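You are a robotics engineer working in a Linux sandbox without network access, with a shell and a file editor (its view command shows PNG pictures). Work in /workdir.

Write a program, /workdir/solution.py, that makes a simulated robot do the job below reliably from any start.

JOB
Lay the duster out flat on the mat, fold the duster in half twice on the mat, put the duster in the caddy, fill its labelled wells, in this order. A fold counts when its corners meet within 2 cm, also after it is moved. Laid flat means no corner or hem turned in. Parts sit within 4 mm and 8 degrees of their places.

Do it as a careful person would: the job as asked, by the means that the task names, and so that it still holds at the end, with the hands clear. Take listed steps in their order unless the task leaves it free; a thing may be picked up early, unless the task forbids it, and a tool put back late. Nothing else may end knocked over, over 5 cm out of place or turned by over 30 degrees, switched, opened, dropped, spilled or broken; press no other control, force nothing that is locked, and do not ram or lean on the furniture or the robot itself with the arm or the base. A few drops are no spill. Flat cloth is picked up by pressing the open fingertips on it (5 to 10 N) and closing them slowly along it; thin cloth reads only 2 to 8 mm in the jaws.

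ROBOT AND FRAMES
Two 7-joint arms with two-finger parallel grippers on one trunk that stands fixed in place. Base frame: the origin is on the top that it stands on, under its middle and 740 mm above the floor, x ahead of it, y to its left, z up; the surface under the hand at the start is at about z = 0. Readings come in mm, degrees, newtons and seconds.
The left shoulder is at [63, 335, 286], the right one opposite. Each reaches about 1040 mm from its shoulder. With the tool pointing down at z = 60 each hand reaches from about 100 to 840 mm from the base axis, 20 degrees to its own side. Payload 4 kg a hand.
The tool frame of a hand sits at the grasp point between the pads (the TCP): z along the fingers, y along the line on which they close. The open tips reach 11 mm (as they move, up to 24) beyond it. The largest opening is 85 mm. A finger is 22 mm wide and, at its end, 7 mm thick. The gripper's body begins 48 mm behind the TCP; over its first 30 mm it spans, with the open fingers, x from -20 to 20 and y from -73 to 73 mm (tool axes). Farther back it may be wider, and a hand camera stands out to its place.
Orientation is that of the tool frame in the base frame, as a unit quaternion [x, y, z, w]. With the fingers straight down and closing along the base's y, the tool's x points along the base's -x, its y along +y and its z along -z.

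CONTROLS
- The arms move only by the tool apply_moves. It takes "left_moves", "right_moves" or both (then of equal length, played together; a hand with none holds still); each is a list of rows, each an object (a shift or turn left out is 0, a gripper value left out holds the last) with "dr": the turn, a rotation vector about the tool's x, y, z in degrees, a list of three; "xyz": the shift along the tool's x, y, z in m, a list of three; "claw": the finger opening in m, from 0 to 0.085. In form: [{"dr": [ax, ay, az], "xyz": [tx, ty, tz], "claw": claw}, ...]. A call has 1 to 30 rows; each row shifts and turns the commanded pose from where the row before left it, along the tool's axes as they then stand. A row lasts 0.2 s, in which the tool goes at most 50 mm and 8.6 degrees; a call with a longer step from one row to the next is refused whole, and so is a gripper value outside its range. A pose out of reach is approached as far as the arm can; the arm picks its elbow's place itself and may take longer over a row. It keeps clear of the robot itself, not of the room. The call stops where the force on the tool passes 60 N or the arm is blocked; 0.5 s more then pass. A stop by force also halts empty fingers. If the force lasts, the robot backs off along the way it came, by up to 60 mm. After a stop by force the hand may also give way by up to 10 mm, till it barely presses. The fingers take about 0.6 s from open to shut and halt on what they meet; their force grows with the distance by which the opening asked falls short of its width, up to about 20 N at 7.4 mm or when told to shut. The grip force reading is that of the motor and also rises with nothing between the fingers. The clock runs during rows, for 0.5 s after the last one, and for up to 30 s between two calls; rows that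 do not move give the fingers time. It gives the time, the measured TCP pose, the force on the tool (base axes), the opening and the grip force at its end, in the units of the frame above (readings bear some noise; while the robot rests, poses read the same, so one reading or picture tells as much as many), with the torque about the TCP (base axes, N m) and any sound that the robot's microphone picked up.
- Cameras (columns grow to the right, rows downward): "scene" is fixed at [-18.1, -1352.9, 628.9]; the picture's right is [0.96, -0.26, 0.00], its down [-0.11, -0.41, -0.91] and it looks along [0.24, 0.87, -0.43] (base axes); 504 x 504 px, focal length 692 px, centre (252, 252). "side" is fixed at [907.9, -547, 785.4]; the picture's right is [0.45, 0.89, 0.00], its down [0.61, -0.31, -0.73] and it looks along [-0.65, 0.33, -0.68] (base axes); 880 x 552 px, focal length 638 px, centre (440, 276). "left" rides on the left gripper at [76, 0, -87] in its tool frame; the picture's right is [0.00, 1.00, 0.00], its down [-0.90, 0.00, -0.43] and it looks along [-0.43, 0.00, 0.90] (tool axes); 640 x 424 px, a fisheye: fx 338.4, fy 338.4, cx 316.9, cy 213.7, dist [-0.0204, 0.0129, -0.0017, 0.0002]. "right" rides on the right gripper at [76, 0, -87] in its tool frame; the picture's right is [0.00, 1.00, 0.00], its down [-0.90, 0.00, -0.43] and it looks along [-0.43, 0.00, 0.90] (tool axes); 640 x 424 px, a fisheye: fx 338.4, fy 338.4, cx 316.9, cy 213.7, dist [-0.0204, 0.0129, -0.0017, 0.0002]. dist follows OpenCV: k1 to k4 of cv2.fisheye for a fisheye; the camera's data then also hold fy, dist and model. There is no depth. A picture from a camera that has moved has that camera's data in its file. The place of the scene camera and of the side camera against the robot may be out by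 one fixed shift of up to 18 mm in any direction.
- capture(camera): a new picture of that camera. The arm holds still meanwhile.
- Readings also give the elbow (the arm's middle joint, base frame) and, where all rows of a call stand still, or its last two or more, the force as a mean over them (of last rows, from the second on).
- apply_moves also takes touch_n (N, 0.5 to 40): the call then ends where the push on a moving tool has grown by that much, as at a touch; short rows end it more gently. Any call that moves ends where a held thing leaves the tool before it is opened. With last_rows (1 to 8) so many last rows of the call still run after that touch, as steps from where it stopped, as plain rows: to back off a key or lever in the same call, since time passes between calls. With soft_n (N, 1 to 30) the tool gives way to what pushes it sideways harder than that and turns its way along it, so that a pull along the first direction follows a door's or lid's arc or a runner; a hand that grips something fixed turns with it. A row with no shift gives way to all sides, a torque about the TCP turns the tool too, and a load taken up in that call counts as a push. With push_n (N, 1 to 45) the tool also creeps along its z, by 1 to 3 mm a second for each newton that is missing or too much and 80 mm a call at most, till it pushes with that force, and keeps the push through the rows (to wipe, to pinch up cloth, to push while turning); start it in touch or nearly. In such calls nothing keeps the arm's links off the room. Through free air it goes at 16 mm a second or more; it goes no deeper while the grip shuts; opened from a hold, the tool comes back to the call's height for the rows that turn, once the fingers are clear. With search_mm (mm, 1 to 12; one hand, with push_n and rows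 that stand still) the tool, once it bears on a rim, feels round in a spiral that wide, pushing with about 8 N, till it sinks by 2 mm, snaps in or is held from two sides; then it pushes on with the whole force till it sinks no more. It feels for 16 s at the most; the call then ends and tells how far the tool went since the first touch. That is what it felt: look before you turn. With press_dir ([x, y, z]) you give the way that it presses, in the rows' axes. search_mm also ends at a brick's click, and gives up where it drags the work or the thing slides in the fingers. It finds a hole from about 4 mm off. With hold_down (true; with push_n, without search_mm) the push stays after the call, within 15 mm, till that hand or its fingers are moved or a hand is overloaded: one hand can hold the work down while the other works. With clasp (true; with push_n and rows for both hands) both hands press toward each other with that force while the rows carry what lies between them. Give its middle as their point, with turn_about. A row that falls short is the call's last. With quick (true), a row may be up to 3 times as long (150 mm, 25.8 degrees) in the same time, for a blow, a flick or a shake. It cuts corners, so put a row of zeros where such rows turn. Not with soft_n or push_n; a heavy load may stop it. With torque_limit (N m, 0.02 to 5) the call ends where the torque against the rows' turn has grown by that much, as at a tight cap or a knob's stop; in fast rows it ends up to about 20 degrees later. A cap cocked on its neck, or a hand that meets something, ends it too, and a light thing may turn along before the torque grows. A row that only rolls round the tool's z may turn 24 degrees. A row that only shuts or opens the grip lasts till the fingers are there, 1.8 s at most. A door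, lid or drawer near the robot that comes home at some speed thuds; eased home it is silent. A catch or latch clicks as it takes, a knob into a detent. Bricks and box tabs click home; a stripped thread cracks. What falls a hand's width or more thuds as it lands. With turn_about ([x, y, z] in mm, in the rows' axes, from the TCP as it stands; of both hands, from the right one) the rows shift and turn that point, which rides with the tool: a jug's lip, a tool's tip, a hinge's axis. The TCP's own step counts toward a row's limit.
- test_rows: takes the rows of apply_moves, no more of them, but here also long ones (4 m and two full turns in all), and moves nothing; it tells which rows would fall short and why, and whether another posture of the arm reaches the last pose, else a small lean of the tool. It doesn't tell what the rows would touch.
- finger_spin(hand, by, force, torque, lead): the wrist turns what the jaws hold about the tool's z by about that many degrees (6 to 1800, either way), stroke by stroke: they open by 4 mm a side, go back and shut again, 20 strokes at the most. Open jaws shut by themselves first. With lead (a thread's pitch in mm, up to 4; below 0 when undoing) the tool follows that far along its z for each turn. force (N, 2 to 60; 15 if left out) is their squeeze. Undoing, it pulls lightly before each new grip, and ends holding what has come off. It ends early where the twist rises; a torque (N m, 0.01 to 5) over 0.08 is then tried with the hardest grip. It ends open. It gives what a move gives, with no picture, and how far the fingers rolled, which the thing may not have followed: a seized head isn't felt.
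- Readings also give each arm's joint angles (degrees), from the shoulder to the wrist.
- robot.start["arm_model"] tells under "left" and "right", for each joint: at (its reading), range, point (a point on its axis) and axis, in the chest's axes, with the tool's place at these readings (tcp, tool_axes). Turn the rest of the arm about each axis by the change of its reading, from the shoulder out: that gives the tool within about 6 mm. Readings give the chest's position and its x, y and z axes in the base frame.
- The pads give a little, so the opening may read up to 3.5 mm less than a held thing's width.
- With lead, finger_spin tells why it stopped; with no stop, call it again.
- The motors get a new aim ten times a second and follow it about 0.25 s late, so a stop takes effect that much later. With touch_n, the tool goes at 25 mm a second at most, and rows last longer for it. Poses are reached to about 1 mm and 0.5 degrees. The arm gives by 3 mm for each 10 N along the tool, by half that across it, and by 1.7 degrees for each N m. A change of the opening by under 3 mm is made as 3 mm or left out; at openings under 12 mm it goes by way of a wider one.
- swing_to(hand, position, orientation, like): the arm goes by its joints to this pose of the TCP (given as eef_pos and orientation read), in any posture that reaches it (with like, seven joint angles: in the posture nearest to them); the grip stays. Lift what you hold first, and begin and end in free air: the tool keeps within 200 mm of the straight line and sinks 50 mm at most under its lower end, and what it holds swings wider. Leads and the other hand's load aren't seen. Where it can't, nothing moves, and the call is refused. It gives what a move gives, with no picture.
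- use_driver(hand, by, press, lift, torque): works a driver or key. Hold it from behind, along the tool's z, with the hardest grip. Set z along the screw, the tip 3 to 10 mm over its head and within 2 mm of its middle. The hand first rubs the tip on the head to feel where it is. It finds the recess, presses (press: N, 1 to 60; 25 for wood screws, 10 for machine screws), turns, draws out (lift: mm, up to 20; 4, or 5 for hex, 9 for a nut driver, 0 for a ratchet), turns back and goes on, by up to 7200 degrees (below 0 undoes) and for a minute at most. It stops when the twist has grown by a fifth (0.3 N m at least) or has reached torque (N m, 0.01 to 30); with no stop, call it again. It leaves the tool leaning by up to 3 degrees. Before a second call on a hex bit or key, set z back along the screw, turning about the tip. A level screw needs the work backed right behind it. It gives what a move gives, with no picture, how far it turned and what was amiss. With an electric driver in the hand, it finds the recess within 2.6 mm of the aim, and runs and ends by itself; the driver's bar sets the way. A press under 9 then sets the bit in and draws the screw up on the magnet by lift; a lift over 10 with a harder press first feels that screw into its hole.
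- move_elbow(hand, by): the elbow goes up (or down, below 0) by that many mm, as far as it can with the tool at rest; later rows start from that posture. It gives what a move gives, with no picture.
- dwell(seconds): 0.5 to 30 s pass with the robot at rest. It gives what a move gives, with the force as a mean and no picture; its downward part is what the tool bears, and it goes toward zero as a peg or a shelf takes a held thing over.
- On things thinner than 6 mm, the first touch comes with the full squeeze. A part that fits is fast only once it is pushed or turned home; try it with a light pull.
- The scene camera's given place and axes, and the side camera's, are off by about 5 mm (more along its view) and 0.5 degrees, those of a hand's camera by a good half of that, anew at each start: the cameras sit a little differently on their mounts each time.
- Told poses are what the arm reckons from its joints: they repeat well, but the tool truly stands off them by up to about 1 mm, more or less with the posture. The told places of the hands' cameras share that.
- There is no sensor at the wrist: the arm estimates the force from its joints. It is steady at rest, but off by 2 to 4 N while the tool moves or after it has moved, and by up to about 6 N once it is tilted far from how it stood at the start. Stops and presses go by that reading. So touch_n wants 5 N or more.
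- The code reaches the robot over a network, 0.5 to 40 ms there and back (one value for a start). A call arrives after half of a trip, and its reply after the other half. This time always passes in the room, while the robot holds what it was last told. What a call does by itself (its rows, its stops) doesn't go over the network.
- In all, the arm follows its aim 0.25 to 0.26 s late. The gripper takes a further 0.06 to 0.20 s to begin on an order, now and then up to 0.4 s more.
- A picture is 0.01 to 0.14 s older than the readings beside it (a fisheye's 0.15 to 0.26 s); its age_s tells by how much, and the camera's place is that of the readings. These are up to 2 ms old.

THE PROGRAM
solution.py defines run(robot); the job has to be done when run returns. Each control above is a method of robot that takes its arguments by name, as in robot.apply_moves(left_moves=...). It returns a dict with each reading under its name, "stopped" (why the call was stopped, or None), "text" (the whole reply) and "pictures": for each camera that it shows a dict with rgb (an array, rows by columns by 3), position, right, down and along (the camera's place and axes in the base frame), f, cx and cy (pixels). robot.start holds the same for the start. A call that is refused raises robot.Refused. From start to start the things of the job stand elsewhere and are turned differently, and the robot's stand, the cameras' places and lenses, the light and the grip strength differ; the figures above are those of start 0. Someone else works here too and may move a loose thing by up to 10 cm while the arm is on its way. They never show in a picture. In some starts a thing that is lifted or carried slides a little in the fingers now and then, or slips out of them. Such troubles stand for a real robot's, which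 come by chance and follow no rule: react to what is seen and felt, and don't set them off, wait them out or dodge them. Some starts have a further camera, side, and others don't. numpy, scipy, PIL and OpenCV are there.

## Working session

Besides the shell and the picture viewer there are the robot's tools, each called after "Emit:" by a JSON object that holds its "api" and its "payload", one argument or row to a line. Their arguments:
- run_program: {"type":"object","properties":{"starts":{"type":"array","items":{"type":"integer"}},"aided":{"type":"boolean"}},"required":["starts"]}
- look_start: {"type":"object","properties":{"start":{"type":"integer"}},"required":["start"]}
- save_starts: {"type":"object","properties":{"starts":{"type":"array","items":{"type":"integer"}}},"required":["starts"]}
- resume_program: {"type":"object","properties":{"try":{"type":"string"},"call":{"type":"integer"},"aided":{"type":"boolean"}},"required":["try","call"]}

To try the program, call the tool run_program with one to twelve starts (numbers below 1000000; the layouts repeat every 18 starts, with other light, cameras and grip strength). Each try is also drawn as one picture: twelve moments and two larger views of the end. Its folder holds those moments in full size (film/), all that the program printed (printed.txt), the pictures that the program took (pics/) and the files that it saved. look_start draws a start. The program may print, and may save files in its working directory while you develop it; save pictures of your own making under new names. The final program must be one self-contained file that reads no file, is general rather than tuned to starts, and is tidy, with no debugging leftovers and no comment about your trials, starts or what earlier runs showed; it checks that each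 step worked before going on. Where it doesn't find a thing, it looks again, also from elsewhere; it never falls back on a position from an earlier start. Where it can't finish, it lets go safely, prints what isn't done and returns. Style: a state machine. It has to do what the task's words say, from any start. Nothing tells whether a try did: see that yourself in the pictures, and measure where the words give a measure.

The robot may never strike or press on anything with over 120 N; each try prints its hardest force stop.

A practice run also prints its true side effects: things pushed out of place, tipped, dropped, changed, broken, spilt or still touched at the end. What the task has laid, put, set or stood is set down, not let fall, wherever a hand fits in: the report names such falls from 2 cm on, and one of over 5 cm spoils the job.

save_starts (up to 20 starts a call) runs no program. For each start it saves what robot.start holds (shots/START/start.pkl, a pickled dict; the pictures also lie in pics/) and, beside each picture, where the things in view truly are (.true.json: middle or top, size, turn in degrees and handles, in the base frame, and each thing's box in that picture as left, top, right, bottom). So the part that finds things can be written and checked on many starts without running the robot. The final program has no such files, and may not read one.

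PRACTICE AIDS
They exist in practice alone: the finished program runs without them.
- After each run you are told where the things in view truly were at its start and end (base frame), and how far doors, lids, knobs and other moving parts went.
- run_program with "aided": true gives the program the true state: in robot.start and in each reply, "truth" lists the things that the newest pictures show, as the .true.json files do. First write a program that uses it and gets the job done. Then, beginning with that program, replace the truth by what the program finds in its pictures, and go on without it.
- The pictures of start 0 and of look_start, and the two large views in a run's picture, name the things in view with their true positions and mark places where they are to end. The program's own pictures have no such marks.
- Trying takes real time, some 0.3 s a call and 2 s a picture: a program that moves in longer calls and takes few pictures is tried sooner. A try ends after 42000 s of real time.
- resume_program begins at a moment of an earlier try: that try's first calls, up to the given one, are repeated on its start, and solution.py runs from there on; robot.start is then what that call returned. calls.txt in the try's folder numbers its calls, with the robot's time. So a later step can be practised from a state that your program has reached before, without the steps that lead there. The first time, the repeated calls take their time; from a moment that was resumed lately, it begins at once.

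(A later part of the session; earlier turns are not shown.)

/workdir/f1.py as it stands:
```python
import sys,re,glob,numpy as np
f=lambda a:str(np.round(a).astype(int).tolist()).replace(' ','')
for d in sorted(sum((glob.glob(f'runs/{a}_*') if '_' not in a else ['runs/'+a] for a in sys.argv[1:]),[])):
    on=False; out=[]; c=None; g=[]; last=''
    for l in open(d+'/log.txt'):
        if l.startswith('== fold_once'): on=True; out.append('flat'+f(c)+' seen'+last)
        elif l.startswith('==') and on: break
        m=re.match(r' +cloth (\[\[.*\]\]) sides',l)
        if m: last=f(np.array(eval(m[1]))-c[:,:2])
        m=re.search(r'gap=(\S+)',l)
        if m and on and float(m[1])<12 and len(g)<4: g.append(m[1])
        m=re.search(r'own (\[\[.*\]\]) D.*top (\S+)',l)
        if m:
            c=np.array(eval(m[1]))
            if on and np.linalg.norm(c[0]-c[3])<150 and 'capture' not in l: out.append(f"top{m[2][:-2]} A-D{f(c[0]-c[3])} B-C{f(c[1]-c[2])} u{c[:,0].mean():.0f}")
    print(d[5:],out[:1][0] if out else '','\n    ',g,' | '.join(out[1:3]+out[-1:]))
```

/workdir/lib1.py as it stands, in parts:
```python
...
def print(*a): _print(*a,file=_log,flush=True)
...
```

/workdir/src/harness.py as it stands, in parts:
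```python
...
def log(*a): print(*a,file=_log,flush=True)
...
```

Emit:
{"api": "run_program", "payload": {
  "starts": [0,9,29,34,35,36,38,42,43,44],
  "aided": true
}}

```text
start 0: the program ran to its end; ended at 262 s after 139 calls; force stops 0; side effects: none; picture: runs/144_start0/film.png
truly, at the start (base frame, mm): duster middle [408.0, -481.0, 17.0], its own corners [[263.0, -501.0, 12.0], [415.0, -634.0, 5.0], [525.0, -516.0, 5.0], [384.0, -338.0, 5.0]], 34% lying open; mat top [110.0, -103.0, 2.0], turned 45.0 degrees; caddy top [406.0, -480.0, 4.0], turned 48.0 degrees; caddy middle [432.0, -451.0, 13.0], turned -42.0 degrees; tool oil dropper middle [211.0, -404.0, 54.0], turned 60.0 degrees; polish tin middle [324.0, -250.0, 24.0], turned -98.0 degrees; grease stick middle [433.0, -179.0, 40.0], turned -55.0 degrees; round brush middle [311.0, -349.0, 53.0], turned -49.0 degrees; deep twenty-four socket middle [585.0, -682.0, 33.0], turned -57.0 degrees; spark plug socket middle [641.0, -623.0, 32.0], turned -66.0 degrees; short thirty-two socket middle [524.0, -744.0, 19.0], turned 151.0 degrees; tall socket extension middle [639.0, -740.0, 63.0], turned -75.0 degrees; deep eighteen socket middle [576.0, -797.0, 33.0], turned 165.0 degrees; drive adaptor middle [705.0, -565.0, 20.0], turned -58.0 degrees; deep twenty-seven socket middle [699.0, -679.0, 33.0], turned -60.0 degrees; short twenty-four socket middle [756.0, -619.0, 19.0], turned 175.0 degrees
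truly, at the end (base frame, mm): duster middle [417.0, -476.0, 8.0], its own corners [[415.0, -349.0, 7.0], [415.0, -355.0, 8.0], [412.0, -362.0, 11.0], [409.0, -356.0, 5.0]], 27% lying open; mat top [110.0, -103.0, 2.0], turned 45.0 degrees; caddy top [406.0, -480.0, 4.0], turned 48.0 degrees; caddy middle [432.0, -451.0, 13.0], turned -42.0 degrees; tool oil dropper middle [578.0, -127.0, 54.0], turned -86.0 degrees; polish tin middle [682.0, -261.0, 23.0], turned -70.0 degrees; grease stick middle [715.0, -331.0, 40.0], turned -55.0 degrees; round brush middle [630.0, -178.0, 53.0], turned -49.0 degrees; deep twenty-four socket middle [585.0, -682.0, 33.0], turned -57.0 degrees; spark plug socket middle [641.0, -623.0, 32.0], turned -66.0 degrees; short thirty-two socket middle [524.0, -744.0, 19.0], turned 151.0 degrees; drive adaptor middle [705.0, -565.0, 20.0], turned -58.0 degrees; tall socket extension middle [639.0, -740.0, 63.0], turned -75.0 degrees; deep eighteen socket middle [576.0, -797.0, 33.0], turned 165.0 degrees; deep twenty-seven socket middle [699.0, -679.0, 33.0], turned -60.0 degrees; short twenty-four socket middle [756.0, -619.0, 19.0], turned 175.0 degrees
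The job is done.

start 9: the program ran to its end; ended at 285 s after 141 calls; force stops 0; side effects: none; picture: runs/144_start9/film.png
truly, at the start (base frame, mm): duster middle [409.0, -511.0, 17.0], its own corners [[263.0, -524.0, 12.0], [407.0, -664.0, 5.0], [523.0, -552.0, 5.0], [393.0, -367.0, 5.0]], 35% lying open; mat top [110.0, -103.0, 2.0], turned 45.0 degrees; caddy top [407.0, -510.0, 4.0], turned 45.0 degrees; caddy middle [434.0, -483.0, 13.0], turned -45.0 degrees; tool oil dropper middle [206.0, -420.0, 54.0], turned -105.0 degrees; polish tin middle [362.0, -257.0, 23.0], turned 96.0 degrees; grease stick middle [258.0, -356.0, 40.0], turned -135.0 degrees; round brush middle [316.0, -374.0, 53.0], turned -57.0 degrees; short thirty-two socket middle [524.0, -744.0, 19.0], turned 151.0 degrees; deep twenty-four socket middle [584.0, -682.0, 33.0], turned -57.0 degrees; spark plug socket middle [641.0, -624.0, 32.0], turned -66.0 degrees; tall socket extension middle [638.0, -740.0, 63.0], turned -75.0 degrees; deep eighteen socket middle [576.0, -797.0, 33.0], turned 165.0 degrees; deep twenty-seven socket middle [698.0, -679.0, 33.0], turned -60.0 degrees; drive adaptor middle [705.0, -565.0, 20.0], turned -58.0 degrees; short twenty-four socket middle [756.0, -619.0, 19.0], turned 175.0 degrees
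truly, at the end (base frame, mm): duster middle [416.0, -505.0, 8.0], its own corners [[419.0, -374.0, 7.0], [426.0, -383.0, 8.0], [418.0, -390.0, 11.0], [416.0, -385.0, 5.0]], 27% lying open; mat top [110.0, -103.0, 2.0], turned 45.0 degrees; caddy top [407.0, -510.0, 4.0], turned 45.0 degrees; caddy middle [434.0, -483.0, 13.0], turned -45.0 degrees; tool oil dropper middle [597.0, -143.0, 54.0], turned -150.0 degrees; polish tin middle [716.0, -330.0, 23.0], turned 96.0 degrees; grease stick middle [648.0, -197.0, 40.0], turned 135.0 degrees; round brush middle [699.0, -246.0, 53.0], turned -57.0 degrees; deep twenty-four socket middle [584.0, -682.0, 33.0], turned -57.0 degrees; short thirty-two socket middle [524.0, -744.0, 19.0], turned 151.0 degrees; spark plug socket middle [641.0, -624.0, 32.0], turned -66.0 degrees; tall socket extension middle [638.0, -740.0, 63.0], turned -75.0 degrees; drive adaptor middle [705.0, -565.0, 20.0], turned -58.0 degrees; deep eighteen socket middle [576.0, -797.0, 33.0], turned 165.0 degrees; deep twenty-seven socket middle [698.0, -679.0, 33.0], turned -60.0 degrees; short twenty-four socket middle [756.0, -619.0, 19.0], turned 175.0 degrees
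The job is done.

start 29: the program ran to its end; ended at 281 s after 142 calls; force stops 0; side effects: none; picture: runs/144_start29/film.png
truly, at the start (base frame, mm): duster middle [464.0, -454.0, 17.0], its own corners [[321.0, -486.0, 12.0], [483.0, -606.0, 5.0], [583.0, -480.0, 5.0], [428.0, -313.0, 5.0]], 35% lying open; mat top [110.0, -103.0, 2.0], turned 45.0 degrees; caddy top [461.0, -453.0, 4.0], turned 52.0 degrees; caddy middle [485.0, -423.0, 13.0], turned -38.0 degrees; tool oil dropper middle [174.0, -433.0, 54.0], turned -163.0 degrees; polish tin middle [370.0, -238.0, 23.0], turned 126.0 degrees; grease stick middle [277.0, -375.0, 40.0], turned 77.0 degrees; round brush middle [311.0, -289.0, 53.0], turned -53.0 degrees; deep twenty-four socket middle [585.0, -682.0, 33.0], turned -57.0 degrees; spark plug socket middle [641.0, -623.0, 32.0], turned -66.0 degrees; short thirty-two socket middle [524.0, -744.0, 19.0], turned 151.0 degrees; tall socket extension middle [639.0, -740.0, 63.0], turned -75.0 degrees; drive adaptor middle [705.0, -565.0, 20.0], turned -58.0 degrees; deep twenty-seven socket middle [699.0, -679.0, 33.0], turned -60.0 degrees; deep eighteen socket middle [576.0, -797.0, 33.0], turned 165.0 degrees; short twenty-four socket middle [756.0, -619.0, 19.0], turned 175.0 degrees
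truly, at the end (base frame, mm): duster middle [469.0, -448.0, 9.0], its own corners [[449.0, -324.0, 7.0], [453.0, -325.0, 8.0], [454.0, -334.0, 11.0], [450.0, -334.0, 5.0]], 26% lying open; mat top [110.0, -103.0, 2.0], turned 45.0 degrees; caddy top [461.0, -453.0, 4.0], turned 52.0 degrees; caddy middle [485.0, -423.0, 13.0], turned -38.0 degrees; tool oil dropper middle [614.0, -228.0, 54.0], turned -163.0 degrees; polish tin middle [733.0, -313.0, 23.0], turned 126.0 degrees; grease stick middle [682.0, -229.0, 40.0], turned 62.0 degrees; round brush middle [568.0, -169.0, 53.0], turned -54.0 degrees; spark plug socket middle [641.0, -623.0, 32.0], turned -66.0 degrees; deep twenty-four socket middle [585.0, -682.0, 33.0], turned -57.0 degrees; drive adaptor middle [705.0, -565.0, 20.0], turned -58.0 degrees; short thirty-two socket middle [524.0, -744.0, 19.0], turned 151.0 degrees; tall socket extension middle [639.0, -740.0, 63.0], turned -75.0 degrees; deep twenty-seven socket middle [699.0, -679.0, 33.0], turned -60.0 degrees; deep eighteen socket middle [576.0, -797.0, 33.0], turned 165.0 degrees; short twenty-four socket middle [756.0, -619.0, 19.0], turned 175.0 degrees
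park: a move was stopped: stopped in row 18 (right hand): the held thing left the tool; the commanded pose is now the measured one
The job is done.

start 34: the program ran to its end; ended at 344 s after 176 calls; force stops 0; side effects: none; picture: runs/144_start34/film.png
truly, at the start (base frame, mm): duster middle [471.0, -451.0, 17.0], its own corners [[329.0, -489.0, 12.0], [496.0, -602.0, 5.0], [591.0, -472.0, 5.0], [430.0, -311.0, 5.0]], 35% lying open; mat top [110.0, -103.0, 2.0], turned 45.0 degrees; caddy top [469.0, -450.0, 4.0], turned 55.0 degrees; caddy middle [491.0, -419.0, 13.0], turned -35.0 degrees; tool oil dropper middle [200.0, -504.0, 54.0], turned -159.0 degrees; polish tin middle [381.0, -211.0, 23.0], turned 88.0 degrees; grease stick middle [316.0, -273.0, 40.0], turned 41.0 degrees; round brush middle [230.0, -375.0, 53.0], turned -62.0 degrees; spark plug socket middle [641.0, -623.0, 32.0], turned -66.0 degrees; deep twenty-four socket middle [585.0, -682.0, 33.0], turned -57.0 degrees; drive adaptor middle [705.0, -565.0, 20.0], turned -58.0 degrees; short thirty-two socket middle [524.0, -744.0, 19.0], turned 151.0 degrees; tall socket extension middle [639.0, -740.0, 63.0], turned -75.0 degrees; deep twenty-seven socket middle [699.0, -679.0, 33.0], turned -60.0 degrees; deep eighteen socket middle [576.0, -797.0, 33.0], turned 165.0 degrees; short twenty-four socket middle [756.0, -619.0, 19.0], turned 175.0 degrees
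truly, at the end (base frame, mm): duster middle [482.0, -447.0, 9.0], its own corners [[468.0, -317.0, 7.0], [468.0, -326.0, 8.0], [459.0, -335.0, 12.0], [463.0, -329.0, 5.0]], 26% lying open; mat top [110.0, -103.0, 2.0], turned 45.0 degrees; caddy top [469.0, -450.0, 4.0], turned 55.0 degrees; caddy middle [491.0, -419.0, 13.0], turned -35.0 degrees; tool oil dropper middle [544.0, -161.0, 54.0], turned -144.0 degrees; polish tin middle [733.0, -313.0, 23.0], turned 82.0 degrees; grease stick middle [653.0, -223.0, 40.0], turned 19.0 degrees; round brush middle [613.0, -161.0, 53.0], turned -76.0 degrees; spark plug socket middle [641.0, -623.0, 32.0], turned -66.0 degrees; deep twenty-four socket middle [585.0, -682.0, 33.0], turned -57.0 degrees; drive adaptor middle [705.0, -565.0, 20.0], turned -58.0 degrees; short thirty-two socket middle [524.0, -744.0, 19.0], turned 151.0 degrees; tall socket extension middle [639.0, -740.0, 63.0], turned -75.0 degrees; deep twenty-seven socket middle [699.0, -679.0, 33.0], turned -60.0 degrees; short twenty-four socket middle [756.0, -619.0, 19.0], turned 175.0 degrees; deep eighteen socket middle [576.0, -797.0, 33.0], turned 165.0 degrees
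park: the polish is not in the hand
park: a move was stopped: stopped in row 8 (right hand): the held thing left the tool; the commanded pose is now the measured one
park: a move was stopped: stopped in row 23 (right hand): the held thing left the tool; the commanded pose is now the measured one
The job is done.

start 35: the program ran to its end; ended at 317 s after 147 calls; force stops 0; side effects: none; picture: runs/144_start35/film.png
truly, at the start (base frame, mm): duster middle [392.0, -500.0, 17.0], its own corners [[250.0, -464.0, 12.0], [342.0, -644.0, 5.0], [488.0, -576.0, 5.0], [424.0, -358.0, 5.0]], 35% lying open; mat top [110.0, -103.0, 2.0], turned 45.0 degrees; caddy top [391.0, -498.0, 4.0], turned 26.0 degrees; caddy middle [426.0, -481.0, 13.0], turned -64.0 degrees; tool oil dropper middle [174.0, -446.0, 54.0], turned -126.0 degrees; polish tin middle [429.0, -174.0, 23.0], turned 28.0 degrees; grease stick middle [225.0, -372.0, 40.0], turned 145.0 degrees; round brush middle [353.0, -272.0, 53.0], turned -18.0 degrees; deep twenty-four socket middle [584.0, -682.0, 33.0], turned -57.0 degrees; spark plug socket middle [641.0, -624.0, 32.0], turned -66.0 degrees; short thirty-two socket middle [524.0, -744.0, 19.0], turned 151.0 degrees; tall socket extension middle [638.0, -740.0, 63.0], turned -75.0 degrees; drive adaptor middle [705.0, -565.0, 20.0], turned -58.0 degrees; deep twenty-seven socket middle [698.0, -679.0, 33.0], turned -60.0 degrees; deep eighteen socket middle [576.0, -797.0, 33.0], turned 165.0 degrees; short twenty-four socket middle [756.0, -619.0, 19.0], turned 175.0 degrees
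truly, at the end (base frame, mm): duster middle [219.0, -80.0, 6.0], its own corners [[-31.0, -110.0, 14.0], [253.0, -325.0, 1.0], [384.0, -22.0, 2.0], [194.0, 153.0, 3.0]], 91% lying open; mat top [110.0, -103.0, 2.0], turned 45.0 degrees; caddy top [396.0, -488.0, 4.0], turned 25.0 degrees; caddy middle [431.0, -472.0, 13.0], turned -65.0 degrees; tool oil dropper middle [598.0, -147.0, 54.0], turned -156.0 degrees; polish tin middle [716.0, -333.0, 23.0], turned 28.0 degrees; grease stick middle [647.0, -196.0, 40.0], turned -80.0 degrees; round brush middle [700.0, -247.0, 53.0], turned -33.0 degrees
spread: a move was stopped: stopped in row 4 (left hand): the held thing left the tool; the commanded pose is now the measured one
spread: the right hand has no cloth
spread: the right hand has no cloth
spread: the duster does not lie open
The job is done.

start 36: the program ran to its end; ended at 320 s after 152 calls; force stops 0; side effects: none; picture: runs/144_start36/film.png
truly, at the start (base frame, mm): duster middle [408.0, -481.0, 17.0], its own corners [[262.0, -501.0, 12.0], [414.0, -634.0, 5.0], [525.0, -516.0, 5.0], [384.0, -338.0, 5.0]], 34% lying open; mat top [110.0, -103.0, 2.0], turned 45.0 degrees; caddy top [405.0, -480.0, 4.0], turned 48.0 degrees; caddy middle [432.0, -451.0, 13.0], turned -42.0 degrees; tool oil dropper middle [211.0, -404.0, 54.0], turned 60.0 degrees; polish tin middle [324.0, -250.0, 24.0], turned -98.0 degrees; grease stick middle [433.0, -179.0, 40.0], turned -55.0 degrees; round brush middle [310.0, -349.0, 53.0], turned -49.0 degrees; deep twenty-four socket middle [584.0, -682.0, 33.0], turned -57.0 degrees; short thirty-two socket middle [524.0, -744.0, 19.0], turned 151.0 degrees; tall socket extension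 middle [638.0, -740.0, 63.0], turned -75.0 degrees; spark plug socket middle [641.0, -624.0, 32.0], turned -66.0 degrees; deep eighteen socket middle [576.0, -797.0, 33.0], turned 165.0 degrees; deep twenty-seven socket middle [698.0, -679.0, 33.0], turned -60.0 degrees; drive adaptor middle [705.0, -565.0, 20.0], turned -58.0 degrees; short twenty-four socket middle [756.0, -619.0, 19.0], turned 175.0 degrees
truly, at the end (base frame, mm): duster middle [413.0, -478.0, 9.0], its own corners [[414.0, -349.0, 5.0], [408.0, -368.0, 7.0], [415.0, -365.0, 12.0], [375.0, -355.0, 5.0]], 30% lying open; mat top [110.0, -103.0, 2.0], turned 45.0 degrees; caddy top [405.0, -481.0, 4.0], turned 48.0 degrees; caddy middle [431.0, -452.0, 13.0], turned -42.0 degrees; tool oil dropper middle [577.0, -128.0, 54.0], turned -90.0 degrees; polish tin middle [680.0, -262.0, 23.0], turned -69.0 degrees; grease stick middle [713.0, -331.0, 40.0], turned -55.0 degrees; round brush middle [629.0, -179.0, 53.0], turned -49.0 degrees; deep twenty-four socket middle [584.0, -682.0, 33.0], turned -57.0 degrees; short thirty-two socket middle [524.0, -744.0, 19.0], turned 151.0 degrees; spark plug socket middle [641.0, -624.0, 32.0], turned -66.0 degrees; tall socket extension middle [638.0, -740.0, 63.0], turned -75.0 degrees; deep eighteen socket middle [576.0, -797.0, 33.0], turned 165.0 degrees; drive adaptor middle [705.0, -565.0, 20.0], turned -58.0 degrees; deep twenty-seven socket middle [698.0, -679.0, 33.0], turned -60.0 degrees
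put_in: the duster does not lie folded in the tray
The job is done.

start 38: the program ran to its end; ended at 610 s after 312 calls; force stops 0; side effects: none; picture: runs/144_start38/film.png
truly, at the start (base frame, mm): duster middle [370.0, -532.0, 17.0], its own corners [[224.0, -544.0, 12.0], [368.0, -685.0, 5.0], [484.0, -574.0, 5.0], [354.0, -388.0, 5.0]], 35% lying open; mat top [110.0, -103.0, 2.0], turned 45.0 degrees; caddy top [368.0, -531.0, 4.0], turned 44.0 degrees; caddy middle [395.0, -504.0, 13.0], turned -46.0 degrees; tool oil dropper middle [241.0, -413.0, 54.0], turned 10.0 degrees; polish tin middle [388.0, -253.0, 23.0], turned 132.0 degrees; grease stick middle [215.0, -357.0, 40.0], turned 127.0 degrees; round brush middle [288.0, -325.0, 53.0], turned -67.0 degrees; deep twenty-four socket middle [584.0, -682.0, 33.0], turned -57.0 degrees; short thirty-two socket middle [524.0, -744.0, 19.0], turned 151.0 degrees; spark plug socket middle [641.0, -624.0, 32.0], turned -66.0 degrees; tall socket extension middle [638.0, -740.0, 63.0], turned -75.0 degrees; deep eighteen socket middle [576.0, -797.0, 33.0], turned 165.0 degrees; deep twenty-seven socket middle [698.0, -679.0, 33.0], turned -60.0 degrees; drive adaptor middle [705.0, -565.0, 20.0], turned -58.0 degrees; short twenty-four socket middle [756.0, -619.0, 19.0], turned 175.0 degrees
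truly, at the end (base frame, mm): duster middle [370.0, -532.0, 17.0], its own corners [[223.0, -543.0, 12.0], [367.0, -685.0, 5.0], [484.0, -574.0, 5.0], [354.0, -387.0, 5.0]], 35% lying open; mat top [110.0, -103.0, 2.0], turned 45.0 degrees; caddy top [368.0, -531.0, 4.0], turned 44.0 degrees; caddy middle [396.0, -504.0, 13.0], turned -46.0 degrees; tool oil dropper middle [698.0, -248.0, 54.0], turned 10.0 degrees; polish tin middle [714.0, -331.0, 23.0], turned 132.0 degrees; grease stick middle [645.0, -196.0, 40.0], turned -98.0 degrees; round brush middle [395.0, -313.0, 14.0], turned 116.0 degrees
park: a move was stopped: stopped in row 5 (right hand): the held thing left the tool; the commanded pose is now the measured one
park: the brush cannot be reached
park: the brush cannot be reached
park: the brush cannot be reached
park: the brush cannot be reached
park: the brush cannot be reached
park: the brush cannot be reached
park: the brush cannot be reached
park: the brush cannot be reached
park: the brush cannot be reached
park: the brush cannot be reached
park: the brush cannot be reached
park: the brush cannot be reached
park: the brush cannot be reached
park: the brush cannot be reached
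park: the brush cannot be reached
park: the brush cannot be reached
park: the brush cannot be reached
park: the brush cannot be reached
park: the brush cannot be reached
park: the brush cannot be reached
park: the brush cannot be reached
park: the brush cannot be reached
park: the brush cannot be reached
park: the brush cannot be reached
park: the brush cannot be reached
Not done: lay the duster flat, fold it once, fold it again, put it in the caddy, put the oil in its well, put the polish in its well, put the grease in its well, put the brush in its well.

start 42: the program ran to its end; ended at 306 s after 158 calls; force stops 0; side effects: none; picture: runs/144_start42/film.png
truly, at the start (base frame, mm): duster middle [397.0, -514.0, 17.0], its own corners [[255.0, -551.0, 12.0], [421.0, -664.0, 5.0], [517.0, -535.0, 5.0], [356.0, -374.0, 5.0]], 35% lying open; mat top [110.0, -103.0, 2.0], turned 45.0 degrees; caddy top [394.0, -513.0, 4.0], turned 54.0 degrees; caddy middle [417.0, -481.0, 13.0], turned -36.0 degrees; tool oil dropper middle [256.0, -383.0, 54.0], turned 10.0 degrees; polish tin middle [415.0, -163.0, 24.0], turned 163.0 degrees; grease stick middle [164.0, -302.0, 42.0], turned 2.0 degrees; round brush middle [323.0, -303.0, 53.0], turned -28.0 degrees; deep twenty-four socket middle [585.0, -682.0, 33.0], turned -57.0 degrees; short thirty-two socket middle [524.0, -744.0, 19.0], turned 151.0 degrees; spark plug socket middle [641.0, -623.0, 32.0], turned -66.0 degrees; tall socket extension middle [639.0, -740.0, 63.0], turned -75.0 degrees; deep eighteen socket middle [576.0, -797.0, 33.0], turned 165.0 degrees; deep twenty-seven socket middle [699.0, -679.0, 33.0], turned -60.0 degrees; drive adaptor middle [705.0, -565.0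, 20.0], turned -58.0 degrees; short twenty-four socket middle [756.0, -619.0, 19.0], turned 175.0 degrees
truly, at the end (base frame, mm): duster middle [404.0, -505.0, 9.0], its own corners [[385.0, -378.0, 6.0], [387.0, -383.0, 8.0], [384.0, -392.0, 12.0], [383.0, -386.0, 5.0]], 26% lying open; mat top [110.0, -103.0, 2.0], turned 45.0 degrees; caddy top [396.0, -510.0, 4.0], turned 54.0 degrees; caddy middle [419.0, -478.0, 13.0], turned -36.0 degrees; tool oil dropper middle [641.0, -197.0, 54.0], turned 27.0 degrees; polish tin middle [713.0, -334.0, 23.0], turned 156.0 degrees; grease stick middle [593.0, -144.0, 40.0], turned 107.0 degrees; round brush middle [698.0, -249.0, 53.0], turned -29.0 degrees; deep twenty-four socket middle [585.0, -682.0, 33.0], turned -57.0 degrees; short thirty-two socket middle [524.0, -744.0, 19.0], turned 151.0 degrees; spark plug socket middle [641.0, -623.0, 32.0], turned -66.0 degrees; tall socket extension middle [639.0, -740.0, 63.0], turned -75.0 degrees; deep eighteen socket middle [576.0, -797.0, 33.0], turned 165.0 degrees; drive adaptor middle [705.0, -565.0, 20.0], turned -58.0 degrees; deep twenty-seven socket middle [699.0, -679.0, 33.0], turned -60.0 degrees; short twenty-four socket middle [756.0, -619.0, 19.0], turned 175.0 degrees
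park: a move was stopped: stopped in row 14 (right hand): the held thing left the tool; the commanded pose is now the measured one
The job is done.

start 43: the program ran to its end; ended at 270 s after 133 calls; force stops 0; side effects: none; picture: runs/144_start43/film.png
truly, at the start (base frame, mm): duster middle [437.0, -494.0, 17.0], its own corners [[291.0, -505.0, 12.0], [434.0, -647.0, 5.0], [551.0, -537.0, 5.0], [423.0, -349.0, 5.0]], 35% lying open; mat top [110.0, -103.0, 2.0], turned 45.0 degrees; caddy top [435.0, -493.0, 4.0], turned 44.0 degrees; caddy middle [463.0, -466.0, 13.0], turned -46.0 degrees; tool oil dropper middle [218.0, -432.0, 54.0], turned 139.0 degrees; polish tin middle [372.0, -196.0, 24.0], turned -146.0 degrees; grease stick middle [393.0, -261.0, 40.0], turned 37.0 degrees; round brush middle [272.0, -324.0, 53.0], turned -59.0 degrees; deep twenty-four socket middle [585.0, -682.0, 33.0], turned -57.0 degrees; spark plug socket middle [641.0, -623.0, 32.0], turned -66.0 degrees; short thirty-two socket middle [524.0, -744.0, 19.0], turned 151.0 degrees; tall socket extension middle [639.0, -740.0, 63.0], turned -75.0 degrees; drive adaptor middle [705.0, -565.0, 20.0], turned -58.0 degrees; deep twenty-seven socket middle [699.0, -679.0, 33.0], turned -60.0 degrees; deep eighteen socket middle [576.0, -797.0, 33.0], turned 165.0 degrees; short twenty-four socket middle [756.0, -619.0, 19.0], turned 175.0 degrees
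truly, at the end (base frame, mm): duster middle [444.0, -489.0, 8.0], its own corners [[449.0, -358.0, 7.0], [452.0, -367.0, 9.0], [446.0, -375.0, 12.0], [445.0, -368.0, 5.0]], 27% lying open; mat top [110.0, -103.0, 2.0], turned 45.0 degrees; caddy top [434.0, -492.0, 4.0], turned 44.0 degrees; caddy middle [462.0, -465.0, 13.0], turned -46.0 degrees; tool oil dropper middle [595.0, -144.0, 54.0], turned -10.0 degrees; polish tin middle [713.0, -332.0, 23.0], turned -142.0 degrees; grease stick middle [699.0, -246.0, 40.0], turned 22.0 degrees; round brush middle [646.0, -196.0, 53.0], turned -74.0 degrees; deep twenty-four socket middle [585.0, -682.0, 33.0], turned -57.0 degrees; spark plug socket middle [641.0, -623.0, 32.0], turned -66.0 degrees; short thirty-two socket middle [524.0, -744.0, 19.0], turned 151.0 degrees; drive adaptor middle [705.0, -565.0, 20.0], turned -58.0 degrees; tall socket extension middle [639.0, -740.0, 63.0], turned -75.0 degrees; deep eighteen socket middle [576.0, -797.0, 33.0], turned 165.0 degrees; deep twenty-seven socket middle [699.0, -679.0, 33.0], turned -60.0 degrees; short twenty-four socket middle [756.0, -619.0, 19.0], turned 175.0 degrees
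The job is done.

start 44: the program ran to its end; ended at 262 s after 133 calls; force stops 0; side effects: none; picture: runs/144_start44/film.png
truly, at the start (base frame, mm): duster middle [383.0, -504.0, 17.0], its own corners [[239.0, -530.0, 12.0], [396.0, -656.0, 5.0], [501.0, -534.0, 5.0], [354.0, -361.0, 5.0]], 35% lying open; mat top [110.0, -103.0, 2.0], turned 45.0 degrees; caddy top [381.0, -503.0, 4.0], turned 50.0 degrees; caddy middle [406.0, -473.0, 13.0], turned -40.0 degrees; tool oil dropper middle [200.0, -438.0, 54.0], turned -49.0 degrees; polish tin middle [222.0, -360.0, 23.0], turned 78.0 degrees; grease stick middle [164.0, -401.0, 40.0], turned -56.0 degrees; round brush middle [325.0, -264.0, 53.0], turned -43.0 degrees; deep twenty-four socket middle [584.0, -682.0, 33.0], turned -57.0 degrees; spark plug socket middle [641.0, -624.0, 32.0], turned -66.0 degrees; short thirty-two socket middle [524.0, -744.0, 19.0], turned 151.0 degrees
truly, at the end (base frame, mm): duster middle [390.0, -498.0, 9.0], its own corners [[390.0, -370.0, 7.0], [384.0, -375.0, 9.0], [379.0, -383.0, 12.0], [386.0, -378.0, 5.0]], 26% lying open; mat top [110.0, -103.0, 2.0], turned 45.0 degrees; caddy top [381.0, -503.0, 4.0], turned 50.0 degrees; caddy middle [406.0, -473.0, 13.0], turned -40.0 degrees; tool oil dropper middle [632.0, -181.0, 54.0], turned -48.0 degrees; polish tin middle [681.0, -266.0, 23.0], turned 169.0 degrees; grease stick middle [581.0, -131.0, 40.0], turned 154.0 degrees; round brush middle [716.0, -334.0, 53.0], turned -43.0 degrees; deep twenty-four socket middle [584.0, -682.0, 33.0], turned -57.0 degrees; short thirty-two socket middle [524.0, -744.0, 19.0], turned 151.0 degrees; spark plug socket middle [641.0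, -624.0, 32.0], turned -66.0 degrees; tall socket extension middle [638.0, -740.0, 63.0], turned -75.0 degrees; deep eighteen socket middle [576.0, -797.0, 33.0], turned 165.0 degrees; drive adaptor middle [705.0, -565.0, 20.0], turned -58.0 degrees; deep twenty-seven socket middle [698.0, -679.0, 33.0], turned -60.0 degrees
The job is done.
```

```bash
cd /workdir; python res.py 144 | sed 's/<park[^>]*>//g' | cut -c1-330; python hem.py 144; python f1.py 144 | grep -v flat | sed -E 's/top2[0-9]* A-D[^|]*\| //g'
```

```text
144_start0 wells 0 mat A[-10, 62] [[5,0,1],[7,0,3],[7,4,-2]] 8/8 end [[5,4,1],[12,7,4],[9,0,-2]] 13/14
144_start9 wells 0 mat A[-8, 62] [[0,5,2],[5,2,4],[9,9,-1]] 13/13 end [[2,11,1],[12,11,4],[10,6,-2]] 16/17
144_start29 wells 0  mat A[-3, 54] [[-1,3,1],[-1,12,3],[7,8,-2]] 12/12 end [[-3,4,1],[3,11,4],[6,8,-2]] 11/12
144_start34 wells 0    mat A[-13, 59] [[9,1,0],[11,-2,1],[10,5,-3]] 12/12 end [[7,7,1],[19,7,5],[12,5,-2]] 20/21
144_start35 wells 0 <spread#64 row 4 (left hand): the held thing left the t> <spread#82 the right hand has no cloth> <spread#115 the duster does not lie open> lay_anew#145 end [[-49,353,-13],[-356,231,-12],[-345,-27,-11]] 482/482
144_start36 wells 0 mat A[-22, 81] [[14,7,2],[6,9,6],[31,-19,0]] 38/39 <put_in#124 the duster does not lie folded in the tray> lay_anew#150 end [[18,9,2],[11,12,7],[32,-23,0]] 41/42
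144_start38 wells 0   end [[-1,202,-7],[-162,207,-7],[-203,-18,-7]] 298/298
144_start42 wells 0  mat A[-11, 59] [[7,-3,2],[6,1,5],[8,6,-1]] 10/10 end [[2,5,2],[11,9,6],[7,4,-1]] 14/15
144_start43 wells 0 mat A[-13, 64] [[2,0,2],[7,3,4],[11,6,-2]] 12/13 end [[4,9,2],[14,10,5],[10,4,-2]] 17/18
144_start44 wells 0 mat A[-9, 62] [[8,-5,3],[10,-3,5],[8,5,-1]] 11/12 end [[8,-1,2],[17,1,5],[8,3,-2]] 17/18
144_start0 L6.0 z111 tip[59,-101] B[-7,-7,1] C[-2,-1,1] push[[0,0],[0,2]] => 2.8
144_start29 L3.6 z108 tip[65,-106] B[-3,-8,9] C[2,0,14] push => 2.9
144_start34 L6.1 z110 tip[60,-102] B[-9,-4,3] C[-1,0,1] push[[-1,1],[-1,1]] => 2.7
144_start35 
144_start36 L6.1 z111 tip[67,-87] B[-17,-19,3] C[-3,-1,1] push[[-1,0],[-1,1]] => 2.3
144_start38 
144_start42 L4.1 z107 tip[56,-94] B[-4,-10,1] C[-1,-1,1] push[[-2,2],[-1,3]] => 2.4
144_start43 L5.6 z108 tip[60,-97] B[-8,-9,1] C[-2,0,1] push[[-1,3],[-1,3]] => 2.4
144_start44 L6.3 z110 tip[55,-100] B[-3,-8,1] C[2,-1,1] push[[0,1],[0,1]] => 2.3
144_start9 L4.0 z111 tip[59,-102] B[-6,-1,3] C[0,1,1] push[[0,1],[0,1]] => 2.4
     ['2.5', '2.5', '2.5', '2.5'] top19 A-D[-7,-5,1] B-C[-9,-8,1] u80
     ['4.0', '2.0', '2.3', '2.0'] top17 A-D[-8,-9,1] B-C[-7,-7,1] u85
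     ['2.3', '1.5', '2.3', '2.3'] top20 A-D[-12,-3,2] B-C[-10,-6,1] u84
144_start35  
     [] 
     ['2.7', '2.1', '1.7', '2.1'] top17 A-D[-27,26,0] B-C[-27,-10,6] u81
144_start38  
     [] 
     ['2.4', '2.0', '2.4', '2.0'] top17 A-D[-8,-7,2] B-C[-8,-8,2] u81
     ['2.0', '2.0', '2.0', '2.0'] top18 A-D[-9,-7,1] B-C[-9,-10,1] u80
     ['2.3', '2.1', '2.3', '2.1'] top17 A-D[-7,-7,3] B-C[-8,-9,1] u83
     ['2.0', '2.0', '2.0', '2.0'] top18 A-D[-9,-11,0] B-C[-5,-9,2] u82
```

```bash
cd /workdir && cat > sp.py <<'E'
import sys,re,glob,numpy as np
f=lambda a:str(np.round(a).astype(int).tolist()).replace(' ','')
for d in sorted(sum((glob.glob(f'runs/{a}_*') if '_' not in a else ['runs/'+a] for a in sys.argv[1:]),[])):
    on=False; L=[];R=[]; c=None; pre=None; T=''; cad=None
    for l in open(d+'/log.txt'):
        if l.startswith('== spread'): on=True
        elif l.startswith('==') and on: break
        m=re.search(r'own (\[\[.*\]\]) D',l)
        if m: c=np.array(eval(m[1]))
        m=re.match(r'#(\d+) t=\S+ ap ([lr]) \[([^\]]*)\] F=\[([^\]]*)\] gap=(\S+)',l)
        if on and m:
            if m[2]=='l' and 35<float(m[5])<41 and pre is None: pre=f(np.array(m[3].split(),float))+' D'+f(c[3])
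            if float(m[5])<15: (L if m[2]=='l' else R).append(m[5]+('/%.0f'%np.linalg.norm(np.array(m[4].split(),float)) if m[2]=='l' else ''))
        if on and l.startswith('!!'): T=l[11:70]
    print(d[5:],pre,'L',' '.join(L),'R',' '.join(R[:1]+R[-1:]),T.replace('a move was stopped: stopped in ','').strip())
E
python sp.py 141 143 144
```

```text
141_start0 [377,6,35] D[360,28,5] L 8.0/7 2.5/2 2.5/2 2.5/2 2.5/2 R 2.5 2.5 
141_start1 [368,-10,34] D[356,14,5] L 2.3/8 2.3/2 2.3/1 2.3/1 2.3/2 R 3.0 2.7 
141_start10 [395,114,34] D[385,141,5] L 6.8/7 2.3/0 2.3/1 2.3/1 2.3/1 R 2.1 2.1 
141_start11 [388,52,35] D[373,76,5] L 2.6/7 2.6/2 2.6/1 2.6/2 2.6/1 R 2.6 2.6 
141_start15 [398,-32,32] D[388,-6,5] L 2.1/7 2.4/1 2.4/2 2.4/2 2.4/1 R 2.1 2.1 
141_start16 [388,60,31] D[374,78,5] L 6.0/8 2.1/2 2.1/2 2.1/1 2.1/3 R 2.3 2.3 
141_start17 [408,17,34] D[402,42,5] L 6.4/7 1.9/2 1.9/3 1.9/1 1.9/3 R 2.4 2.4 
141_start2 [387,-50,31] D[373,-28,5] L 8.0/7 0.0/2 R 2.4 2.4 row 4 (left hand): the held
141_start5 [389,68,32] D[378,93,5] L 2.4/8 2.4/2 2.4/1 2.4/0 2.4/2 R 1.9 1.9 
141_start6 [384,-37,34] D[366,-18,5] L 2.3/7 2.3/1 2.3/2 2.3/2 2.3/1 R 2.3 2.3 
141_start7 [408,26,34] D[395,46,5] L 7.2/7 0.0/2 R 2.4 2.4 row 4 (left hand): the held
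141_start9 [398,-12,35] D[387,13,5] L 2.4/7 2.4/1 2.4/2 2.4/2 2.4/3 R 2.0 2.0 
143_start0 [375,6,33] D[360,28,5] L 7.5/6 2.5/2 2.5/4 2.5/2 2.5/3 R 2.8 2.8 
143_start14 [414,-5,36] D[399,18,5] L 2.0/7 2.0/2 2.0/2 2.0/4 2.0/2 R 2.8 2.8 
143_start19 [367,-9,33] D[357,19,5] L 2.4/7 2.4/2 2.4/1 2.4/1 2.4/2 R 2.4 1.9 
143_start21 [420,-19,30] D[397,-5,5] L 2.8/8 2.8/3 2.8/1 2.8/1 2.8/3 R 2.0 2.0 
143_start22 [411,-15,32] D[403,10,5] L 2.0/7 2.0/2 2.0/2 2.0/1 2.0/2 R 2.0 2.0 
143_start23 [396,71,34] D[385,99,5] L 4.8/7 2.2/1 2.2/0 2.2/1 2.2/1 R 3.0 2.2 
143_start28 [393,112,33] D[385,141,5] L 2.4/7 2.4/2 2.4/2 2.4/1 2.4/3 R 2.0 2.0 
143_start29 [388,58,32] D[373,76,5] L 5.9/7 2.3/2 2.3/1 2.3/2 2.3/1 R 2.9 2.3 
143_start33 [401,-29,34] D[388,-5,5] L 2.3/8 2.3/3 2.3/4 2.3/4 2.3/4 R 8.3 8.1 
143_start34 [389,59,33] D[373,79,5] L 6.5/7 0.0/1 R 2.3 2.3 row 4 (left hand): the held
143_start35 [407,15,34] D[402,42,5] L 4.8/7 2.4/3 2.4/2 2.4/2 2.4/2 R 2.0 2.0 
143_start9 [398,-9,33] D[386,14,5] L 3.2/7 2.8/2 2.8/2 2.8/2 2.8/2 R 2.0 2.0 
144_start0 [373,5,31] D[360,28,5] L 2.5/7 2.5/2 2.5/3 2.5/3 2.5/3 R 2.5 2.5 
144_start29 [389,55,33] D[373,76,5] L 2.3/7 2.3/1 2.3/3 2.3/2 2.3/1 R 2.9 2.9 
144_start34 [389,59,31] D[373,79,5] L 6.5/7 2.3/1 2.3/2 2.3/0 2.3/0 R 3.0 2.3 
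144_start35 [406,17,32] D[404,52,5] L 7.1/7 0.0/1 R 3.1 3.1 row 4 (left hand): the held
144_start36 [375,4,35] D[359,27,5] L 4.8/7 2.3/4 2.3/2 2.3/2 2.3/2 R 3.6 2.7 
144_start38 None L  R  
144_start42 [382,-37,33] D[366,-13,5] L 2.4/7 2.4/2 2.4/1 2.4/1 2.4/1 R 6.9 2.4 
144_start43 [408,23,34] D[395,47,5] L 2.4/7 2.4/3 2.4/2 2.4/2 2.4/1 R 2.0 2.0 
144_start44 [367,-35,32] D[355,-10,5] L 2.3/7 2.3/2 2.3/2 2.3/1 2.3/2 R 2.3 2.3 
144_start9 [399,-8,34] D[387,13,5] L 2.0/7 2.0/1 2.0/2 2.0/0 2.0/1 R 2.8 2.0 
```

```bash
cd /workdir && for r in 141_start2 141_start7 143_start34; do awk '/== spread/{p=1} p&&/== recover/{exit} p' runs/$r/log.txt | grep -E '^ +own' | tail -3 | sed -E 's/, /,/g; s/ +/ /g' | cut -c1-70 | tr '\n' ' '; echo; done; awk '/== spread/{p=1} p' runs/144_start35/log.txt | grep -E '==|!!|cloth|^ +own|gap=(2[2-6]|3[6-9])\.' | sed -E 's/, /,/g; s/ +/ /g; s/J=.*//' | cut -c1-130 | head -70
```

```text
 own [[385,-218,5],[593,-230,5],[598,-69,5],[374,-28,5]] D 298/298 ope  own [[385,-218,5],[593,-230,5],[598,-69,5],[379,-48,5]] D 281/281 ope  own [[386,-219,68],[593,-230,5],[598,-69,5],[368,-29,31]] D 301/303 o 
 own [[403,-143,5],[613,-158,5],[619,5,5],[395,47,5]] D 299/299 open 0  own [[403,-143,5],[613,-158,5],[619,5,5],[400,25,4]] D 281/281 open 0  own [[405,-145,67],[613,-158,5],[619,5,5],[395,47,5]] D 299/299 open  
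 own [[419,-106,5],[626,-80,5],[601,79,5],[373,79,5]] D 298/298 open 0  own [[419,-106,5],[626,-80,5],[600,80,5],[379,66,4]] D 287/287 open 0  own [[420,-107,67],[626,-81,5],[600,80,5],[375,74,11]] D 295/295 open 
== spread after call 64 rt=106 cpu=8
 cloth_tip [404.7 39.9 8. ]
 cloth_tip [ 355.3 -157.2 8. ]
#67 t=110.2 ap r [ 384.1 -137.5 32.6] F=[-0.9 -1.1 -1.2] gap=23.5 
 own [[352,-150,5],[547,-218,5],[602,-67,5],[402,42,5]] D 298/298 open 0.35 top 55.0
 own [[357,-146,7],[544,-212,5],[602,-61,5],[404,52,5]] D 299/299 open 0.35 top 55.0
#69 t=126.1 ap l [406. 17. 31.5] F=[-2.4 -2.3 -0.8] gap=38.1 
 own [[357,-146,7],[544,-212,5],[602,-61,5],[405,53,5]] D 300/300 open 0.35 top 55.0
 own [[357,-146,7],[544,-212,5],[602,-61,5],[398,35,5]] D 287/287 open 0.35 top 55.0
 own [[354,-144,80],[544,-212,5],[602,-61,5],[402,42,5]] D 292/292 open 0.35 top 92.0
!! TROUBLE a move was stopped: stopped in row 4 (left hand): the held thing left the tool; the commanded pose is now the measured 
== recover after call 71 rt=287 cpu=8
#72 t=137.3 ap l [406. 17.1 95.6] F=[-1.6 -1.1 -0.8] gap=22.1 
#72 t=137.3 ap r [ 384.1 -137.5 101.4] F=[-0.4 -0.9 -0.8] gap=25.2 
 own [[351,-136,34],[544,-212,5],[602,-61,5],[402,42,5]] D 292/292 open 0.36 top 54.0
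#73 t=138.4 ap l [405.6 17.7 183.9] F=[-2.2 -0.8 -0.7] gap=22.1 
#73 t=138.4 ap r [ 383.8 -137.6 186.1] F=[-1.4 -0.1 0.3] gap=25.2 
#74 t=139.5 ap l [423.4 138.5 184.8] F=[-1.3 -1.1 -0.8] gap=22.1 
 cloth [[353,-146],[547,-209],[597,-30],[410,46]] sides [204.4 185.4 202.1 200.4] area 0.339 blunt [16.5 13.4 65.3 29.1]
== spread after call 82 rt=313 cpu=11
 cloth_tip [407.4 43.3 8. ]
 cloth_tip [ 341.5 -146.5 8. ]
#85 t=162.6 ap r [ 371.8 -123. 33.9] F=[ 1. -0.1 0.6] gap=24.1 
 own [[358,-126,7],[544,-212,5],[602,-61,5],[402,42,5]] D 292/292 open 0.36 top 54.0
 own [[359,-115,6],[544,-212,5],[602,-61,5],[401,43,5]] D 293/293 open 0.36 top 54.0
!! TROUBLE the right hand has no cloth
== recover after call 86 rt=396 cpu=11
#87 t=176.8 ap r [ 372.6 -123.2 31.6] F=[0.8 0.5 2.3] gap=22.1 
 own [[359,-126,6],[544,-212,5],[602,-61,5],[401,43,5]] D 293/293 open 0.36 top 54.0
#88 t=178.5 ap r [ 371.9 -124. 182. ] F=[-0.4 -0.2 -0.3] gap=22.1 
 own [[357,-124,13],[544,-212,5],[602,-61,5],[401,43,5]] D 293/293 open 0.36 top 54.0
 cloth [[355,-149],[547,-206],[597,-32],[410,46]] sides [199.9 180.9 202.6 202.6] area 0.338 blunt [23.3 14.8 65.7 32.2]
== spread after call 97 rt=423 cpu=14
 cloth_tip [406.7 42.6 8. ]
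 cloth_tip [ 352. -147.2 8. ]
#100 t=202.2 ap r [ 381.3 -127.2 33.5] F=[-0.2 -1.1 1. ] gap=24.5 
 own [[356,-124,6],[544,-212,5],[602,-61,5],[401,43,5]] D 293/293 open 0.36 top 54.0
 own [[352,-117,7],[544,-212,5],[602,-61,5],[401,43,5]] D 293/293 open 0.36 top 54.0
#102 t=218.2 ap l [408.9 20.2 36.3] F=[-0.1 -0.8 0.3] gap=38.4 
 own [[352,-117,7],[544,-212,5],[602,-61,5],[402,44,5]] D 293/293 open 0.36 top 54.0
 own [[352,-117,7],[544,-212,5],[602,-61,5],[401,36,5]] D 287/287 open 0.36 top 54.0
 own [[351,-118,9],[544,-212,5],[602,-61,5],[393,28,62]] D 284/290 open 0.37 top 90.0
!! TROUBLE the right hand has no cloth
== recover after call 104 rt=505 cpu=14
#105 t=224.7 ap l [409. 20.8 97.7] F=[-0.9 -0.1 -0.9] gap=24.5 
#105 t=224.7 ap r [ 381.1 -127.2 102.7] F=[ 0.7 -0.3 0.3] gap=22.1 
 own [[351,-118,9],[544,-212,5],[602,-61,5],[373,64,12]] D 326/326 open 0.4 top 54.0
#106 t=225.8 ap l [409. 20.4 184.1] F=[-2.1 -0.2 0.9] gap=24.5 
#106 t=225.8 ap r [ 380.8 -127.3 186.2] F=[-1.9 -1.2 0.5] gap=22.1 
#107 t=226.9 ap l [432.6 147.4 184.2] F=[0.4 0.3 0.1] gap=24.5 
 cloth [[350,-143],[547,-208],[599,-33],[375,68]] sides [207.8 182.3 246.2 212.6] area 0.374 blunt [25.5 11.6 66.6 18.8]
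== spread after call 115 rt=524 cpu=17
 cloth_tip [378.3 69.2 8. ]
 cloth_tip [ 349.7 -146.3 8. ]
#119 t=251.5 ap r [ 379.1 -125.2 33.8] F=[-0.6 -1.4 -1. ] gap=24.1 
 own [[352,-119,17],[544,-212,5],[602,-61,5],[373,64,12]] D 326/326 open 0.4 top 54.0
 own [[354,-113,21],[544,-212,5],[602,-61,5],[372,65,12]] D 326/327 open 0.39 top 54.0
#121 t=258.9 ap l [411. 31.4 34.5] F=[-1.1 -0.3 0.7] gap=38.4 
 own [[354,-113,22],[544,-212,5],[602,-61,5],[397,63,55]] D 312/316 open 0.38 top 55.0
 own [[354,-113,22],[544,-212,5],[602,-61,5],[390,53,34]] D 307/308 open 0.37 top 54.0
 own [[357,-111,94],[540,-211,5],[598,-59,5],[384,54,100]] D 308/322 open 0.38 top 110.0
 own [[303,-60,406],[334,-5,66],[296,262,140],[287,233,419]] D 323/429 open 0.19 top 431.0
 own [[69,-71,156],[312,-13,1],[183,237,3],[59,229,178]] D 350/392 open 0.52 top 186.0
 own [[-89,-85,24],[258,-56,1],[136,251,3],[-91,216,48]] D 442/445 open 0.84 top 55.0
 own [[-95,-105,14],[258,-56,1],[136,251,2],[-115,241,3]] D 477/477 open 0.9 top 35.0
 own [[-95,-105,14],[258,-56,1],[136,251,2],[-122,240,3]] D 482/482 open 0.91 top 35.0
 cloth [[-94,-109],[258,-56],[199,223],[-119,239]] sides [355.2 285.6 318.8 348.6] area 0.869 blunt [13.4 17. 66.1 17.8]
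!! TROUBLE the duster does not lie open
== recover after call 131 rt=640 cpu=18
 cloth [[-98,-110],[256,-56],[193,225],[-124,237]] sides [358.2 287.8 316.8 347.9] area 0.873 blunt [10.6 17. 64.7 17. ]
```

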